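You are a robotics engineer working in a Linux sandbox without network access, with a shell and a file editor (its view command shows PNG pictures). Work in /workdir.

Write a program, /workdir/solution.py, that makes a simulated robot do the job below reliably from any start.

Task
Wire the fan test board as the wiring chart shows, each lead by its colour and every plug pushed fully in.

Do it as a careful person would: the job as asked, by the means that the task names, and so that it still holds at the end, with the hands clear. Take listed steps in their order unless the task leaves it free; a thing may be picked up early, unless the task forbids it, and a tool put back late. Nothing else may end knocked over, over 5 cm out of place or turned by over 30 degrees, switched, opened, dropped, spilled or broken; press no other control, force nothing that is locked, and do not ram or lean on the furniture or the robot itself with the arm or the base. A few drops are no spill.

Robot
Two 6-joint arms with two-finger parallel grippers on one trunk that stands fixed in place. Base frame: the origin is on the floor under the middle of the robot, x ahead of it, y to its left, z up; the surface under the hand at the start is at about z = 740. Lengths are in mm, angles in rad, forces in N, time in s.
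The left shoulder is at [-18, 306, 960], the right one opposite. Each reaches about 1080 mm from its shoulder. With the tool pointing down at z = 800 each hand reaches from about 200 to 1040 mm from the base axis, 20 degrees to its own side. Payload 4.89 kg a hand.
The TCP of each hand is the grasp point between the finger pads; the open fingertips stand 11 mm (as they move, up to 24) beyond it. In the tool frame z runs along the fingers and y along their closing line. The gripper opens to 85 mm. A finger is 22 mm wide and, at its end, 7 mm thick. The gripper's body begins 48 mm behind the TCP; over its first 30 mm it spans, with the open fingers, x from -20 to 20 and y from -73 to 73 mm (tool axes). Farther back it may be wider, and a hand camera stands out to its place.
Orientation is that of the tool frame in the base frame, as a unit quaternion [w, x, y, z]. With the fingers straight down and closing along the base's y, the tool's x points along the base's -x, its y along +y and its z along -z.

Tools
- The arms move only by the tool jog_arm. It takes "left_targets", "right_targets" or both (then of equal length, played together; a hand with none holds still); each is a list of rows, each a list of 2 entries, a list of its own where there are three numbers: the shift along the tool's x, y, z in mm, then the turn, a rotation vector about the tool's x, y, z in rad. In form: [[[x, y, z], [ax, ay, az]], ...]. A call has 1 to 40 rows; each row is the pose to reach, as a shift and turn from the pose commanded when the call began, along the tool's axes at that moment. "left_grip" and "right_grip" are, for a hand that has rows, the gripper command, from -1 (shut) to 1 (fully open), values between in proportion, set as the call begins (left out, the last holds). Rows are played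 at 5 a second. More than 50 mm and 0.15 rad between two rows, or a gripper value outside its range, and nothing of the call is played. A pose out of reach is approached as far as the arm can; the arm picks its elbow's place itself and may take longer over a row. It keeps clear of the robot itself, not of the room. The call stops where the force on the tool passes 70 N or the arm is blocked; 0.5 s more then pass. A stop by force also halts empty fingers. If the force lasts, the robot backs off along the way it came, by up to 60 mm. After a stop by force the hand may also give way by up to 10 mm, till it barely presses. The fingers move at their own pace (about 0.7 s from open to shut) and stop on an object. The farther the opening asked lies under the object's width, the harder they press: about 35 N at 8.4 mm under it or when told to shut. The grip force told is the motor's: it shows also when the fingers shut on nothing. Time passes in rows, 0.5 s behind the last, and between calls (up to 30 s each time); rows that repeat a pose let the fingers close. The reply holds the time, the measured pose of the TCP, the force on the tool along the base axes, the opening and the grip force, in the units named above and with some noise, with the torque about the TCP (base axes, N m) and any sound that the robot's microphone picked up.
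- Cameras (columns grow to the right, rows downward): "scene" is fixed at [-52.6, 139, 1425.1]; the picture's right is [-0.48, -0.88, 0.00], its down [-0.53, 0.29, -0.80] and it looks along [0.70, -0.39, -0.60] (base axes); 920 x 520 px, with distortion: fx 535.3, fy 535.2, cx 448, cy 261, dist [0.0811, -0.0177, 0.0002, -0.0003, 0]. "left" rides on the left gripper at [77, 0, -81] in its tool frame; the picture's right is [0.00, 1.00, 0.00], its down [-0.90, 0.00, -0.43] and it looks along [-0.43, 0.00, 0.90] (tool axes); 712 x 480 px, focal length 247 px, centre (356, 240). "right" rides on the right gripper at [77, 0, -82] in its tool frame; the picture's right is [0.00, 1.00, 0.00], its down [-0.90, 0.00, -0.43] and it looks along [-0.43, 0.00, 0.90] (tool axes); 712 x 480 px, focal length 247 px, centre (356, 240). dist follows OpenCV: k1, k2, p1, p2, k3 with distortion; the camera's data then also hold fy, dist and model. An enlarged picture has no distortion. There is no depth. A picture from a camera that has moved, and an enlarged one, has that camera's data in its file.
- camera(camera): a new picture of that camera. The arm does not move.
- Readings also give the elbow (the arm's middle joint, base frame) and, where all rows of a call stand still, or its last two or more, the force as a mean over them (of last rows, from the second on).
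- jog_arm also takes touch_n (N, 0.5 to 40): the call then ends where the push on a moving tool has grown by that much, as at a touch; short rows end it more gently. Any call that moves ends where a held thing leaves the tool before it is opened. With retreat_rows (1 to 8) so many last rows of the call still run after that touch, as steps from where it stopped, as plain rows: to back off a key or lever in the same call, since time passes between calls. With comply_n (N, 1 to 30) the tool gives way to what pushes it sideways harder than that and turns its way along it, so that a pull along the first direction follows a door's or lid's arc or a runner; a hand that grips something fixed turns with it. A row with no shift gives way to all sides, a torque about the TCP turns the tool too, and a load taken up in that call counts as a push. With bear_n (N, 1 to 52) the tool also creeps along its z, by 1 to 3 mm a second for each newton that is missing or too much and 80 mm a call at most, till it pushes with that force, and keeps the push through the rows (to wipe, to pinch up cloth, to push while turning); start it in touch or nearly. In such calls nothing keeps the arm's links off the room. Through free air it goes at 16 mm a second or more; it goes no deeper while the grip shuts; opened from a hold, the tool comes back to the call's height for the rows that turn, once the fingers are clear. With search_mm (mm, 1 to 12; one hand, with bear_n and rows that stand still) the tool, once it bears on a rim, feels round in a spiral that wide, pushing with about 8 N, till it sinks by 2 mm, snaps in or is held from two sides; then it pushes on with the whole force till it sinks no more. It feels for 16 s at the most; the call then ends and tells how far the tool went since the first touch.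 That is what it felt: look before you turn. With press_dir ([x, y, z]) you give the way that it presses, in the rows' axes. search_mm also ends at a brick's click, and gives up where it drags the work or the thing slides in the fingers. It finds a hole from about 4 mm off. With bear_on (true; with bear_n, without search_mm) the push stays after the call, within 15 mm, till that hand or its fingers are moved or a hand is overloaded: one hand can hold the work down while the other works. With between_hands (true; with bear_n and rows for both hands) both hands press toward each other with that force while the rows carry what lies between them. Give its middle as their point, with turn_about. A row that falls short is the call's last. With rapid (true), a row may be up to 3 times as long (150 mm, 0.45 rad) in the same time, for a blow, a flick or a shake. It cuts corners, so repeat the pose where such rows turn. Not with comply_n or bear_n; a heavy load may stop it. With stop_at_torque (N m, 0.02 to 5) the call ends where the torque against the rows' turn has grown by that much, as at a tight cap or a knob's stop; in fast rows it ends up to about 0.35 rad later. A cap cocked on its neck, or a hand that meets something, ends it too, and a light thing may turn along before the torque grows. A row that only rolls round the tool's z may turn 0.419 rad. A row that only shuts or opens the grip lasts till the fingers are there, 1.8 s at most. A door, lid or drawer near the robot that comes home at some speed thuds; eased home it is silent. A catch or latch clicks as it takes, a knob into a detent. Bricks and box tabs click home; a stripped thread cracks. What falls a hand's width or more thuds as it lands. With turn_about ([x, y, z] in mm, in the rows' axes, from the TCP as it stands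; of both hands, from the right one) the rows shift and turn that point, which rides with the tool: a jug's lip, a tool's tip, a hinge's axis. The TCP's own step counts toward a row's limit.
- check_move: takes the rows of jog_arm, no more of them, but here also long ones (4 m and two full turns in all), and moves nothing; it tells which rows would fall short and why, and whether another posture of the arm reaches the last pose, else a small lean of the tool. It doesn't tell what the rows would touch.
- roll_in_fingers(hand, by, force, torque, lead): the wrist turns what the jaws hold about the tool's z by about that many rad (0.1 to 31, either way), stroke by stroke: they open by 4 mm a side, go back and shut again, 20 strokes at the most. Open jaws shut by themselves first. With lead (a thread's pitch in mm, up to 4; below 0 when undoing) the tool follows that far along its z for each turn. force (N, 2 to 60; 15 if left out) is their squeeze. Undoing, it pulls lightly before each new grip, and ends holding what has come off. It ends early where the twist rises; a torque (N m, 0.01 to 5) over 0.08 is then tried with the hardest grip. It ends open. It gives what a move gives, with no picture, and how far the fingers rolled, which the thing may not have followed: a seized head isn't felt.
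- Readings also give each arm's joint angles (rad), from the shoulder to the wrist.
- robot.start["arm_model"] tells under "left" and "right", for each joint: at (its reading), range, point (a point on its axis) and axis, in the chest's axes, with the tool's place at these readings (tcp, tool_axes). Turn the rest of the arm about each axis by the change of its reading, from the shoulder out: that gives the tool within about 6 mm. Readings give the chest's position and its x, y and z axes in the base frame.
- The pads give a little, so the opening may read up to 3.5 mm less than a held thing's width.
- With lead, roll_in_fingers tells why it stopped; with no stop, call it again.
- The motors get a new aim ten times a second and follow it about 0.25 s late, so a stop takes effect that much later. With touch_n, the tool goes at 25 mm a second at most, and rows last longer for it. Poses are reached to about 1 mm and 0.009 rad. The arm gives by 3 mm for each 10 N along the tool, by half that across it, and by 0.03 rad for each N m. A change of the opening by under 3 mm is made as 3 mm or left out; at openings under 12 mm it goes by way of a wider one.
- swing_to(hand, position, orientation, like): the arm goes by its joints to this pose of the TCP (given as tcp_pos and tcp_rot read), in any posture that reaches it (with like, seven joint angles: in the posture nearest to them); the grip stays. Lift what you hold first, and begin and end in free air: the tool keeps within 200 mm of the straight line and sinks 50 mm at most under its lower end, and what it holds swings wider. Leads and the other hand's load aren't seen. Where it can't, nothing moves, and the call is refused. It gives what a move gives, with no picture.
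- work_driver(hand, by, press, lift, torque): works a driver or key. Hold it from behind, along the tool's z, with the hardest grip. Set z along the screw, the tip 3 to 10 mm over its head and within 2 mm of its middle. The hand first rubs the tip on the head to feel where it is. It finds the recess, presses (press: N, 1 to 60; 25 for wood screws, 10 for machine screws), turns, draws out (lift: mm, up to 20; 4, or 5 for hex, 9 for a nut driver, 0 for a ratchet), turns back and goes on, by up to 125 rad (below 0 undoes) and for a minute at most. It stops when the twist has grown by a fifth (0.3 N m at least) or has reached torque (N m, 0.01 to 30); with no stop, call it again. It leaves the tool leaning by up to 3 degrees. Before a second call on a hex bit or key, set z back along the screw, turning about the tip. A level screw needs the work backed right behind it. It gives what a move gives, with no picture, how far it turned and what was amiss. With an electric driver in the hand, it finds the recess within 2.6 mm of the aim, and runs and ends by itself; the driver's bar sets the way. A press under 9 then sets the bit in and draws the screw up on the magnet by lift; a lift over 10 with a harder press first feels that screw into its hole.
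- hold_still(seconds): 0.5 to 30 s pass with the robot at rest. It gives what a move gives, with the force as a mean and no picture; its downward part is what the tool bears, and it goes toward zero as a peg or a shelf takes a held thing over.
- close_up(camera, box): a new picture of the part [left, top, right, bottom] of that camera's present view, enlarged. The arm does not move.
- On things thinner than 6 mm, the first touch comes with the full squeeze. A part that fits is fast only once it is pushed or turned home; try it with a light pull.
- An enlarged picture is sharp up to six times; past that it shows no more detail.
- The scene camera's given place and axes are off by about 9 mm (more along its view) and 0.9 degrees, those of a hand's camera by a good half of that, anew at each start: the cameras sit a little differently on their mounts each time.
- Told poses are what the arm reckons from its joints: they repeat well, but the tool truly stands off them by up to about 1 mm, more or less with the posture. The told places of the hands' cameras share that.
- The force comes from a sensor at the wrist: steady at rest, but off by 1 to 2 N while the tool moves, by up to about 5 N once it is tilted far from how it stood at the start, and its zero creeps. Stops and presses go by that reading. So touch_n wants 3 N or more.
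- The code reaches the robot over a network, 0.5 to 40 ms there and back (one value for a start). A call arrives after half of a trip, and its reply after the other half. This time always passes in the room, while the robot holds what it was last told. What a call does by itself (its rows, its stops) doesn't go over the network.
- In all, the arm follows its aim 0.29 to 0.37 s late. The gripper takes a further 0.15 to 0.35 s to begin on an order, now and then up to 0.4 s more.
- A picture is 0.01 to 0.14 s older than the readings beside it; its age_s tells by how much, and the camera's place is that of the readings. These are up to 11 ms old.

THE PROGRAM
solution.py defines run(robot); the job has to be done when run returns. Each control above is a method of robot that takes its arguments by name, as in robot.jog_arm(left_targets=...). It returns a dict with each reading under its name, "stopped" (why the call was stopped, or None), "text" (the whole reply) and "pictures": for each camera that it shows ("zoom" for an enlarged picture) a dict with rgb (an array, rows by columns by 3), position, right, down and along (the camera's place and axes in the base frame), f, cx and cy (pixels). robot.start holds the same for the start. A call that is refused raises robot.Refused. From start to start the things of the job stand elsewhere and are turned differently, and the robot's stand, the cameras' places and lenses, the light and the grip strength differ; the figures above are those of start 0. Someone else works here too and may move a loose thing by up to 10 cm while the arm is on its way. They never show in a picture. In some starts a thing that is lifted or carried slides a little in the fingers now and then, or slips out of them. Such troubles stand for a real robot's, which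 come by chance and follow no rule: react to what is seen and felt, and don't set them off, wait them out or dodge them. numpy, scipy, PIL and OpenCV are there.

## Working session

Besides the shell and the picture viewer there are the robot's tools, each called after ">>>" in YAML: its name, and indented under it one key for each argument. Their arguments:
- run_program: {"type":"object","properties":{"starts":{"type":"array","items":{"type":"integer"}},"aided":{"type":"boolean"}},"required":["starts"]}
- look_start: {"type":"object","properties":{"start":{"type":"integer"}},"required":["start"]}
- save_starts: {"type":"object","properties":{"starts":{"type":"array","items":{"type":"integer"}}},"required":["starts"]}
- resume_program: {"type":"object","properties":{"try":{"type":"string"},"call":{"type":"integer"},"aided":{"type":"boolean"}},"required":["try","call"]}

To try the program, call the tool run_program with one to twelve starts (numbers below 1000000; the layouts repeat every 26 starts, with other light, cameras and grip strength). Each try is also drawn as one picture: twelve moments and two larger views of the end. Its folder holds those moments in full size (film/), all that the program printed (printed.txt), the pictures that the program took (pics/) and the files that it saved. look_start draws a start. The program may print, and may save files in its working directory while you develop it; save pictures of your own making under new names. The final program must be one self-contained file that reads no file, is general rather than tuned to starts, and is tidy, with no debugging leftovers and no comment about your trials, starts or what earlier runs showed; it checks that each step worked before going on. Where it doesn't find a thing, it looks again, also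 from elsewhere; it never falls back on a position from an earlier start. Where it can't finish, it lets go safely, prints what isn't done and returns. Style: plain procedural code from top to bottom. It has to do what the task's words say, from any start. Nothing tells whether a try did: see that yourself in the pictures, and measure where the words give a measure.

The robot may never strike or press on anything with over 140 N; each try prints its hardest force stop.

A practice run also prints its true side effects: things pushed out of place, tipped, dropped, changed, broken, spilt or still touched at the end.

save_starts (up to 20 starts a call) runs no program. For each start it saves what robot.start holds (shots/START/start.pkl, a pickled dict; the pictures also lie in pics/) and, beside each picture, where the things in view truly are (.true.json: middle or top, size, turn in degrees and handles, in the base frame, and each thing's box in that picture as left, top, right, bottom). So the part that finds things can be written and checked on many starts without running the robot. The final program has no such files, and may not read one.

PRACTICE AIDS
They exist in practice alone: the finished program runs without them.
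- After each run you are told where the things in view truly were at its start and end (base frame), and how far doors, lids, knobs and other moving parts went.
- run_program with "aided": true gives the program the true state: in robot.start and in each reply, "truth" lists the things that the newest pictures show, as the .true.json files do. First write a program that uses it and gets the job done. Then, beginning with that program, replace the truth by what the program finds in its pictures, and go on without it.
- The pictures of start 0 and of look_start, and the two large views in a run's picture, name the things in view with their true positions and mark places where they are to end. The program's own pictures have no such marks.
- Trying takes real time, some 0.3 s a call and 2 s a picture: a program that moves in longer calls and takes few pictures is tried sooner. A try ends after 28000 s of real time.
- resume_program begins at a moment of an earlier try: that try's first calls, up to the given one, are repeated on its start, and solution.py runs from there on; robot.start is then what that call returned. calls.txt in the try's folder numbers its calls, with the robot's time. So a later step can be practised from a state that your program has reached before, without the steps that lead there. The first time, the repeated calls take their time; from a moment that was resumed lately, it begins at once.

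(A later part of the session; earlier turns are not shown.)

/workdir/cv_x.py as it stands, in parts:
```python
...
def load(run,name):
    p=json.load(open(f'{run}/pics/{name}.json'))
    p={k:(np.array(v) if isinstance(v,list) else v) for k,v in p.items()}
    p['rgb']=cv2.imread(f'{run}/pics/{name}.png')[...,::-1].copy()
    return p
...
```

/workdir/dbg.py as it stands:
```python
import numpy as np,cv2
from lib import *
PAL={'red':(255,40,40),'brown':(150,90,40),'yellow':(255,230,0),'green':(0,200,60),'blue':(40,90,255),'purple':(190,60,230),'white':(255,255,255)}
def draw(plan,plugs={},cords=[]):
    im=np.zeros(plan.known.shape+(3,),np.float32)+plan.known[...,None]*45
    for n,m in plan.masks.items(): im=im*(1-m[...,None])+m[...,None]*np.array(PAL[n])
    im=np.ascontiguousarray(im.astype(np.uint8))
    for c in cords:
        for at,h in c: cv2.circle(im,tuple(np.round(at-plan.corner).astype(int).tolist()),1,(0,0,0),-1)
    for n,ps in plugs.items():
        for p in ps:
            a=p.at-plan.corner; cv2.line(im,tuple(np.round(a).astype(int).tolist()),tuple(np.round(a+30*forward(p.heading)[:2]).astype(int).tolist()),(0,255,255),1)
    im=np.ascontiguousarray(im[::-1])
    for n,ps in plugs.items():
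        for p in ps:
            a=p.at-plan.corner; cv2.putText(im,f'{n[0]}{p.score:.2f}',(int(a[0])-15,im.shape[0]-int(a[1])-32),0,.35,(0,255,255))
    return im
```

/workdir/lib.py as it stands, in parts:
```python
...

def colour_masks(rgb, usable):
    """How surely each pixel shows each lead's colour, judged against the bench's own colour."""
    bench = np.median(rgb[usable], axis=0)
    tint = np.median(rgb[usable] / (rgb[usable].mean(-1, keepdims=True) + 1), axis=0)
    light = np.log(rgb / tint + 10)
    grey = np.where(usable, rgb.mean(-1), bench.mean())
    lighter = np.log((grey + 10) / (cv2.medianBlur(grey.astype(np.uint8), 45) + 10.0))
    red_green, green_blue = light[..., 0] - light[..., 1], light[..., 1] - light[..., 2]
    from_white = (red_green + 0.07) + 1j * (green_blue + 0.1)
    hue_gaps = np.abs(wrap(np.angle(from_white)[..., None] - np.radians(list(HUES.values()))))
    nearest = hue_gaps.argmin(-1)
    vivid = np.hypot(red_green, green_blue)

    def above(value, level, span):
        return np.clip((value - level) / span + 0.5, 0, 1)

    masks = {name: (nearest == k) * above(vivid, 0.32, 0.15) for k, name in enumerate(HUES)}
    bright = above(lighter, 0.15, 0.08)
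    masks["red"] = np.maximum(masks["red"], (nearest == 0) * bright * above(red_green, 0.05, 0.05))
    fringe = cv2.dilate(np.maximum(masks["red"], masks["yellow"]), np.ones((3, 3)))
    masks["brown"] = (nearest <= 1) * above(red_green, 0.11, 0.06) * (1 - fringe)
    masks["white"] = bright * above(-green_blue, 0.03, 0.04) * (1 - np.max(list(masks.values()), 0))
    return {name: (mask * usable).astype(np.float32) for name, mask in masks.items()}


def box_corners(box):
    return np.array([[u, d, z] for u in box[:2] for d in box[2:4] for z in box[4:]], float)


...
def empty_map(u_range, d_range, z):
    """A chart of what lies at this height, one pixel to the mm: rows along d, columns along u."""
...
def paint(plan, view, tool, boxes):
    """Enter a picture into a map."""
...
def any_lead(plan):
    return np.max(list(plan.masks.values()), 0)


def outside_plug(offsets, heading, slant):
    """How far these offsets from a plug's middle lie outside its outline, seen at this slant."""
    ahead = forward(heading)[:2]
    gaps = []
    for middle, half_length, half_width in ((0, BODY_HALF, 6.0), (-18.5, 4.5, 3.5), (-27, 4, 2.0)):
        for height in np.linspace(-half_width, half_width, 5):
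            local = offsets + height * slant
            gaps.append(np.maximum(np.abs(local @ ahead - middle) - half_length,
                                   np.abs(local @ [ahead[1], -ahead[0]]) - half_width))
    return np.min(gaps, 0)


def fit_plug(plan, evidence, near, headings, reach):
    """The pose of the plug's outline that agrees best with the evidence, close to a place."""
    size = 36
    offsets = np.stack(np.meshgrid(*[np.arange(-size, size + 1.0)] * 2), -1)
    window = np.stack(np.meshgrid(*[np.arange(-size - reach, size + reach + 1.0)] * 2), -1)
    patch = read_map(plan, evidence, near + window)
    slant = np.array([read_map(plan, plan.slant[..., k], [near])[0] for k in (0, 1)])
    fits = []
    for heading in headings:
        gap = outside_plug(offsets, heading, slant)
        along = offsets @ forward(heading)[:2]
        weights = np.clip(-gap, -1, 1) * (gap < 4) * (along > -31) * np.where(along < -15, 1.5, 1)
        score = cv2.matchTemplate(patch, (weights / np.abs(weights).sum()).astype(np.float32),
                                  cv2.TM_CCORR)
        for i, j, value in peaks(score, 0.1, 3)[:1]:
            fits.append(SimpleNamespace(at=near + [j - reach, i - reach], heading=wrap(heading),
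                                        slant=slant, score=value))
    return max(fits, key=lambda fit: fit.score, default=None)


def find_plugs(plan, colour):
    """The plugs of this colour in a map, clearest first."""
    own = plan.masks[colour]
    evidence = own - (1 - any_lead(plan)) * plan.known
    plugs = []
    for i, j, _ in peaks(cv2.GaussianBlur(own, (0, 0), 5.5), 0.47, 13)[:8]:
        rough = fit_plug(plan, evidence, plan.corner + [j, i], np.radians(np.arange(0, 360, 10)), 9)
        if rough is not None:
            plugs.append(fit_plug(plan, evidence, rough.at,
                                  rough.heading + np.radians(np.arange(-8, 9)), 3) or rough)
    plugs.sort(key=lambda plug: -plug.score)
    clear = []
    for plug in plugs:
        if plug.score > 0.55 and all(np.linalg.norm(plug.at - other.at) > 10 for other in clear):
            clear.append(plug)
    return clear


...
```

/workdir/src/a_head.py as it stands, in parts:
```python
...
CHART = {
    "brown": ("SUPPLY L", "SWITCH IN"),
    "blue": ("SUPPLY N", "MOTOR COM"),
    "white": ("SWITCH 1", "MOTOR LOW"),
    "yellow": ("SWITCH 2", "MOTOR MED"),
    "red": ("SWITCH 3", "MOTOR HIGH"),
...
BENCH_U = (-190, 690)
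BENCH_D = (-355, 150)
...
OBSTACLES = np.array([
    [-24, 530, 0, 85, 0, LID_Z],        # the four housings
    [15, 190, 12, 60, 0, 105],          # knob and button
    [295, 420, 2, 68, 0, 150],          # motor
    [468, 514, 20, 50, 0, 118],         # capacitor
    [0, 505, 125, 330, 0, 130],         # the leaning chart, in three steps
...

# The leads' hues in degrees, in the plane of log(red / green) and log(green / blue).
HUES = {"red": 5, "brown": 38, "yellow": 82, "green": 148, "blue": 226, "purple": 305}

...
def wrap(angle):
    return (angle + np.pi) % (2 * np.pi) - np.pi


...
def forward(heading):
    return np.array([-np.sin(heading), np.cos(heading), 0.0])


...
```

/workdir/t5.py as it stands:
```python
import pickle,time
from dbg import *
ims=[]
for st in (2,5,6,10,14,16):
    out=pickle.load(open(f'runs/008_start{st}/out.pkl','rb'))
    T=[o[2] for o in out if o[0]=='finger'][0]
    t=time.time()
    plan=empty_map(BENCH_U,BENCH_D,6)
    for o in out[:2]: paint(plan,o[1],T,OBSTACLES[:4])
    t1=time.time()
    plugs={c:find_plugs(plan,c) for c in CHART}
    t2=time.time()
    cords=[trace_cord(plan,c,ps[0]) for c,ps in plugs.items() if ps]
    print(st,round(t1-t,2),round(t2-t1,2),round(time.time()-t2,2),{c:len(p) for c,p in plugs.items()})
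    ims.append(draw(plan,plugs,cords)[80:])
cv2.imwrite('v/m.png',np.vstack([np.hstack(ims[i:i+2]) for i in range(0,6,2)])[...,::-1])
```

View /workdir/v/m.png

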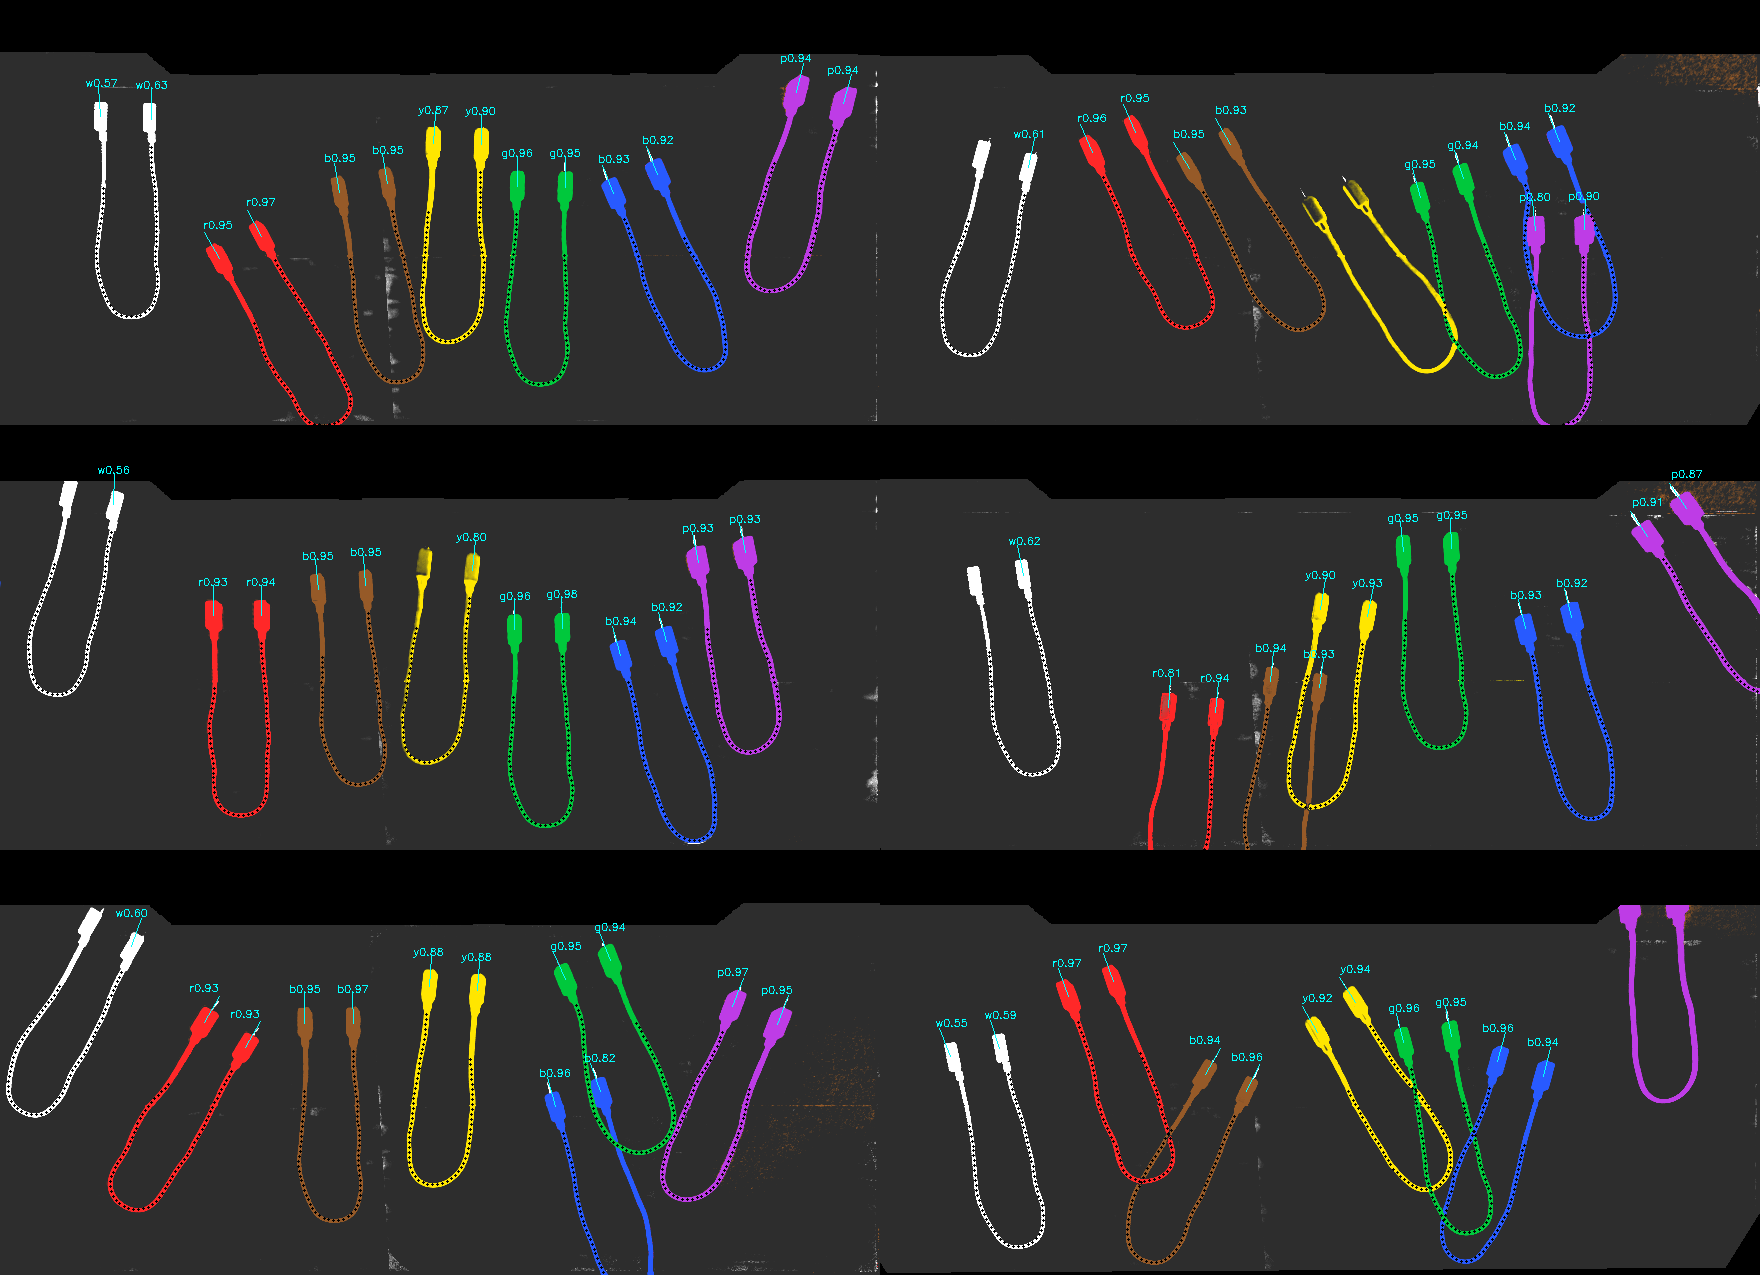

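```bash
cd /workdir && python - <<'E'
p='src/d_see.py'; s=open(p).read()
a=s.index('def colour_masks'); b=s.index('def box_corners')
s=s[:a]+'''def over_bench(layer, usable):
    """How far each value of a layer lies above the bench's value round about."""
    middle = np.median(layer[usable])
    levels = np.clip((layer - middle) * 100 + 128.5, 0, 255)
    blanks = 255 * (np.indices(layer.shape).sum(0) % 2)
    around = cv2.medianBlur(np.where(usable, levels, blanks).astype(np.uint8), 45)
    return layer - middle - (around - 128.0) / 100


def colour_masks(rgb, usable):
    """How surely each pixel shows each lead's colour, judged against the bench's own colour."""
    def above(value, level, span):
        return np.clip((value - level) / span + 0.5, 0, 1)

    cast = np.median(rgb[usable] / (rgb[usable].mean(-1, keepdims=True) + 1), axis=0)
    light = np.log(rgb / cast + 10)
    bright = above(over_bench(light.mean(-1), usable), 0.13, 0.08)
    tint = (over_bench(light[..., 0] - light[..., 1], usable)
            + 1j * over_bench(light[..., 1] - light[..., 2], usable))
    from_white = tint - WHITE_TINT
    nearest = np.abs(wrap(np.angle(from_white)[..., None] - np.radians(list(HUES.values())))).argmin(-1)
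    vivid = np.minimum(np.abs(tint), np.abs(from_white))
    masks = {name: (nearest == k) * above(vivid, 0.25 - 0.13 * bright * (name != "blue"), 0.1)
             for k, name in enumerate(HUES)}
    fringe = cv2.dilate(np.maximum(masks["red"], masks["yellow"]), np.ones((3, 3)))
    masks["brown"] = (nearest <= 1) * above(tint.real, 0.11, 0.06) * (1 - fringe)
    masks["white"] = bright * above(-tint.imag, 0.04, 0.04) * (1 - np.max(list(masks.values()), 0))
    return {name: (mask * usable).astype(np.float32) for name, mask in masks.items()}


'''+s[b:]
s=s.replace('''def outside_plug(offsets, heading, slant):
    """How far these offsets from a plug's middle lie outside its outline, seen at this slant."""''','''def outside_plug(offsets, heading, slant, levels=(-1, -0.5, 0, 0.5, 1)):
    """How far these offsets from a plug's middle lie outside its outline, seen at this slant."""''')
s=s.replace('''        for height in np.linspace(-half_width, half_width, 5):
            local = offsets + height * slant
''','''        for level in levels:
            local = offsets + level * half_width * slant
''')
s=s.replace('''        along = offsets @ forward(heading)[:2]
        weights = np.clip(-gap, -1, 1) * (gap < 4) * (along > -31) * np.where(along < -15, 1.5, 1)
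''','''        on_top = outside_plug(offsets, heading, slant, [1]) < 0
        along = offsets @ forward(heading)[:2]
        weights = np.clip(-gap, -1, 1) * (gap < 4) * (along > -31) * np.where(along < -15, 1.5, 1)
        weights *= on_top | (gap > 0) | (colour != "white")
''')
s=s.replace('''def fit_plug(plan, evidence, near, headings, reach):
    """The pose of the plug's outline that agrees best with the evidence, close to a place."""
''','''def fit_plug(plan, colour, near, headings, reach):
    """The pose of a plug's outline that agrees best with the map, close to a place.

    Other leads may lie across it and count for nothing, as do a white plug's shaded sides.
    """
    evidence = plan.masks[colour] - (1 - any_lead(plan)) * plan.known
''')
s=s.replace('''    own = plan.masks[colour]
    evidence = own - (1 - any_lead(plan)) * plan.known
''','').replace('GaussianBlur(own,','GaussianBlur(plan.masks[colour],').replace('fit_plug(plan, evidence,','fit_plug(plan, colour,')
open(p,'w').write(s)
p='src/a_head.py'; s=open(p).read()
s=s.replace('''# The leads' hues in degrees, in the plane of log(red / green) and log(green / blue).
''','''# Tints are log(red / green) + i log(green / blue), less the bench's; hues are angles round white.
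WHITE_TINT = -0.07 - 0.1j
''')
open(p,'w').write(s)
E
cat src/a_head.py src/b_arm.py src/c_cam.py src/d_see.py > lib.py; python t5.py
cat > t6.py <<'E'
import pickle,time,json
from dbg import *
for st in (2,5,6,10,14,16):
    out=pickle.load(open(f'runs/008_start{st}/out.pkl','rb'))
    F=[o for o in out if o[0]=='finger'][0]
    M=np.linalg.inv(F[1].pose)@F[2]
    plan=empty_map(BENCH_U,BENCH_D,6)
    for o in out[:2]: paint(plan,o[1],F[2],OBSTACLES[:4])
    ref={c:find_plugs(plan,c) for c in CHART}
    res=[]
    for o in out:
        if o[0]!='top': continue
        plan=empty_map(BENCH_U,BENCH_D,6); paint(plan,o[1],o[1].pose@M,OBSTACLES[:4])
        for c in CHART:
            for p in find_plugs(plan,c):
                q=min(ref[c],key=lambda q:np.linalg.norm(q.at-p.at),default=None)
                res.append(f'{c[0]}{p.score:.2f}'+('' if q is None else '(%.1f %.1f %d)'%(*(p.at-q.at),np.degrees(wrap(p.heading-q.heading)))))
    print(st,' '.join(res))
E
python t6.py
```

```text
2 0.47 1.26 0.05 {'brown': 2, 'blue': 2, 'white': 2, 'yellow': 2, 'red': 2, 'green': 2, 'purple': 2}
5 0.35 1.28 0.05 {'brown': 2, 'blue': 2, 'white': 2, 'yellow': 2, 'red': 2, 'green': 2, 'purple': 2}
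6 0.39 1.27 0.05 {'brown': 2, 'blue': 2, 'white': 2, 'yellow': 2, 'red': 2, 'green': 2, 'purple': 2}
10 0.34 1.26 0.04 {'brown': 2, 'blue': 2, 'white': 2, 'yellow': 2, 'red': 2, 'green': 2, 'purple': 2}
14 0.37 1.27 0.05 {'brown': 2, 'blue': 2, 'white': 2, 'yellow': 2, 'red': 2, 'green': 2, 'purple': 2}
16 0.34 1.25 0.04 {'brown': 2, 'blue': 2, 'white': 2, 'yellow': 2, 'red': 2, 'green': 2, 'purple': 0}
2 w0.94(-0.0 -1.3 0) w0.93(0.0 -1.3 0) r0.93(0.6 -1.0 -1) r0.93(-0.2 -0.1 0) b0.92(0.3 -0.4 0) b0.90(-0.5 -0.5 0) w0.83(0.6 -1.0 0) y0.96(-0.9 -0.4 2) y0.90(-0.5 -0.9 -1) r0.96(-0.1 -0.5 0) r0.96(-0.2 -0.0 0) b0.92(-0.0 0.2 0) b0.90(-0.4 -0.0 0) b0.85(-0.6 -0.3 0) y0.96(-0.9 0.0 3) y0.92(-0.3 -0.3 0) g0.98(-0.4 -0.3 0) g0.97(-0.5 -0.7 0) b0.96(0.0 -0.1 0) b0.95(-0.1 -0.3 0) y0.96(-0.3 0.1 0) g0.96(-0.1 -0.3 0) g0.96(-0.5 -0.1 0) b0.94(0.0 -0.3 -1) b0.70(-0.3 -0.0 2) p0.64(-1.7 -6.5 0)
5 b0.86(-0.2 0.1 -2) w0.97(-1.0 -0.4 0) w0.97(-1.1 -0.6 0) r0.97(-0.7 0.3 0) r0.95(0.3 -0.7 -2) b0.94(-0.2 -0.2 0) b0.94(0.0 -0.3 -1) y0.95(-0.4 -0.3 0) y0.58(-0.7 0.4 -2) r0.97(-1.0 0.6 0) r0.96(-0.3 -0.1 0) b0.95(-0.1 -0.1 0) b0.83(0.3 0.1 -1) b0.61(-0.2 0.5 0) y0.93(-0.4 0.5 0) y0.83(-0.3 0.1 0) g0.96(-0.1 -0.4 0) g0.93(0.4 -0.3 -2) b0.98(0.1 0.1 0) b0.95(-0.1 0.2 0) y0.96(-0.1 0.2 0) g0.96(-0.3 0.1 0) g0.96(-0.5 -0.1 0) p0.91(-0.6 -0.2 0) p0.79(0.2 -0.3 -1) b0.96(-0.2 0.6 2) b0.94(0.4 0.2 0) p0.92(-0.1 0.2 0) p0.84(0.9 0.5 -4)
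6 b0.86(-1.0 -1.5 0) r0.98(-1.0 -1.7 0) r0.96(-0.9 -1.6 0) b0.96(-0.7 -0.3 0) b0.94(-0.5 -0.4 0) y0.96(-1.2 -0.2 1) y0.96(-0.9 0.1 0) r0.96(-1.0 -0.5 0) r0.96(-0.9 -0.4 0) b0.94(-0.7 0.1 0) b0.92(-0.8 0.2 0) y0.97(-1.4 0.5 2) y0.93(-1.2 0.8 0) g0.97(-0.9 0.2 0) g0.95(-0.8 0.1 0)
10 w0.97(-0.4 0.2 0) w0.97(-0.2 -0.4 0) r0.67(0.3 -1.8 -180) b0.88(0.0 -0.5 -1) b0.82(-0.3 -0.5 0) y0.96(-0.3 0.3 0) r0.66(0.0 -1.3 178) r0.59(0.2 -2.2 179) y0.96(-0.2 0.6 0) y0.96(-0.0 0.1 0) g0.95(0.5 -0.0 -2) g0.94(-0.1 -0.2 0) b0.95(-0.5 0.2 0) b0.95(-0.2 0.1 0) y0.95(-0.8 0.4 0) g0.96(-1.2 0.1 2) g0.95(-0.8 0.2 0) p0.84(-0.2 -0.4 0) b0.95(-0.5 0.3 0) b0.85(-0.6 0.3 0) p0.84(0.2 -0.8 1)
14 b0.84(0.2 -0.5 0) w0.64(-8.0 -15.3 0) r0.96(0.8 -0.7 -2) r0.96(0.3 -1.3 -2) b0.99(0.6 -0.3 0) b0.97(0.6 -0.2 0) y0.96(-0.1 -0.6 0) y0.95(-0.3 -0.1 1) r0.96(0.2 -0.8 0) r0.95(0.3 -0.9 0) b0.93(-0.0 0.0 0) b0.94(-0.1 -0.8 0) y0.95(-0.4 -0.0 0) y0.92(-0.5 -0.0 1) g0.95(-0.1 0.4 0) g0.75(0.4 -1.5 0)
16 w0.97(-0.5 -0.5 0) w0.96(0.0 -0.3 0) r0.98(0.2 -0.5 -1) r0.95(0.3 -0.4 -1) b0.97(0.3 -0.5 0) b0.93(0.1 -0.5 0) y0.95(-0.6 -0.5 0) y0.81(-0.6 -0.0 0) r0.98(0.1 -0.6 0) r0.97(-0.1 -0.5 0) b0.70(-0.2 -0.2 0) y0.95(-0.3 0.4 0) y0.94(-0.2 -0.4 0) g0.96(-0.1 -0.3 0) g0.94(0.0 -0.5 0) b0.97(-1.0 -0.2 0) b0.96(-0.2 -0.0 0) y0.96(-0.4 0.2 0) g0.99(-0.6 -0.1 0) g0.93(-0.8 0.3 0) b0.81(-0.8 -0.3 0)
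```

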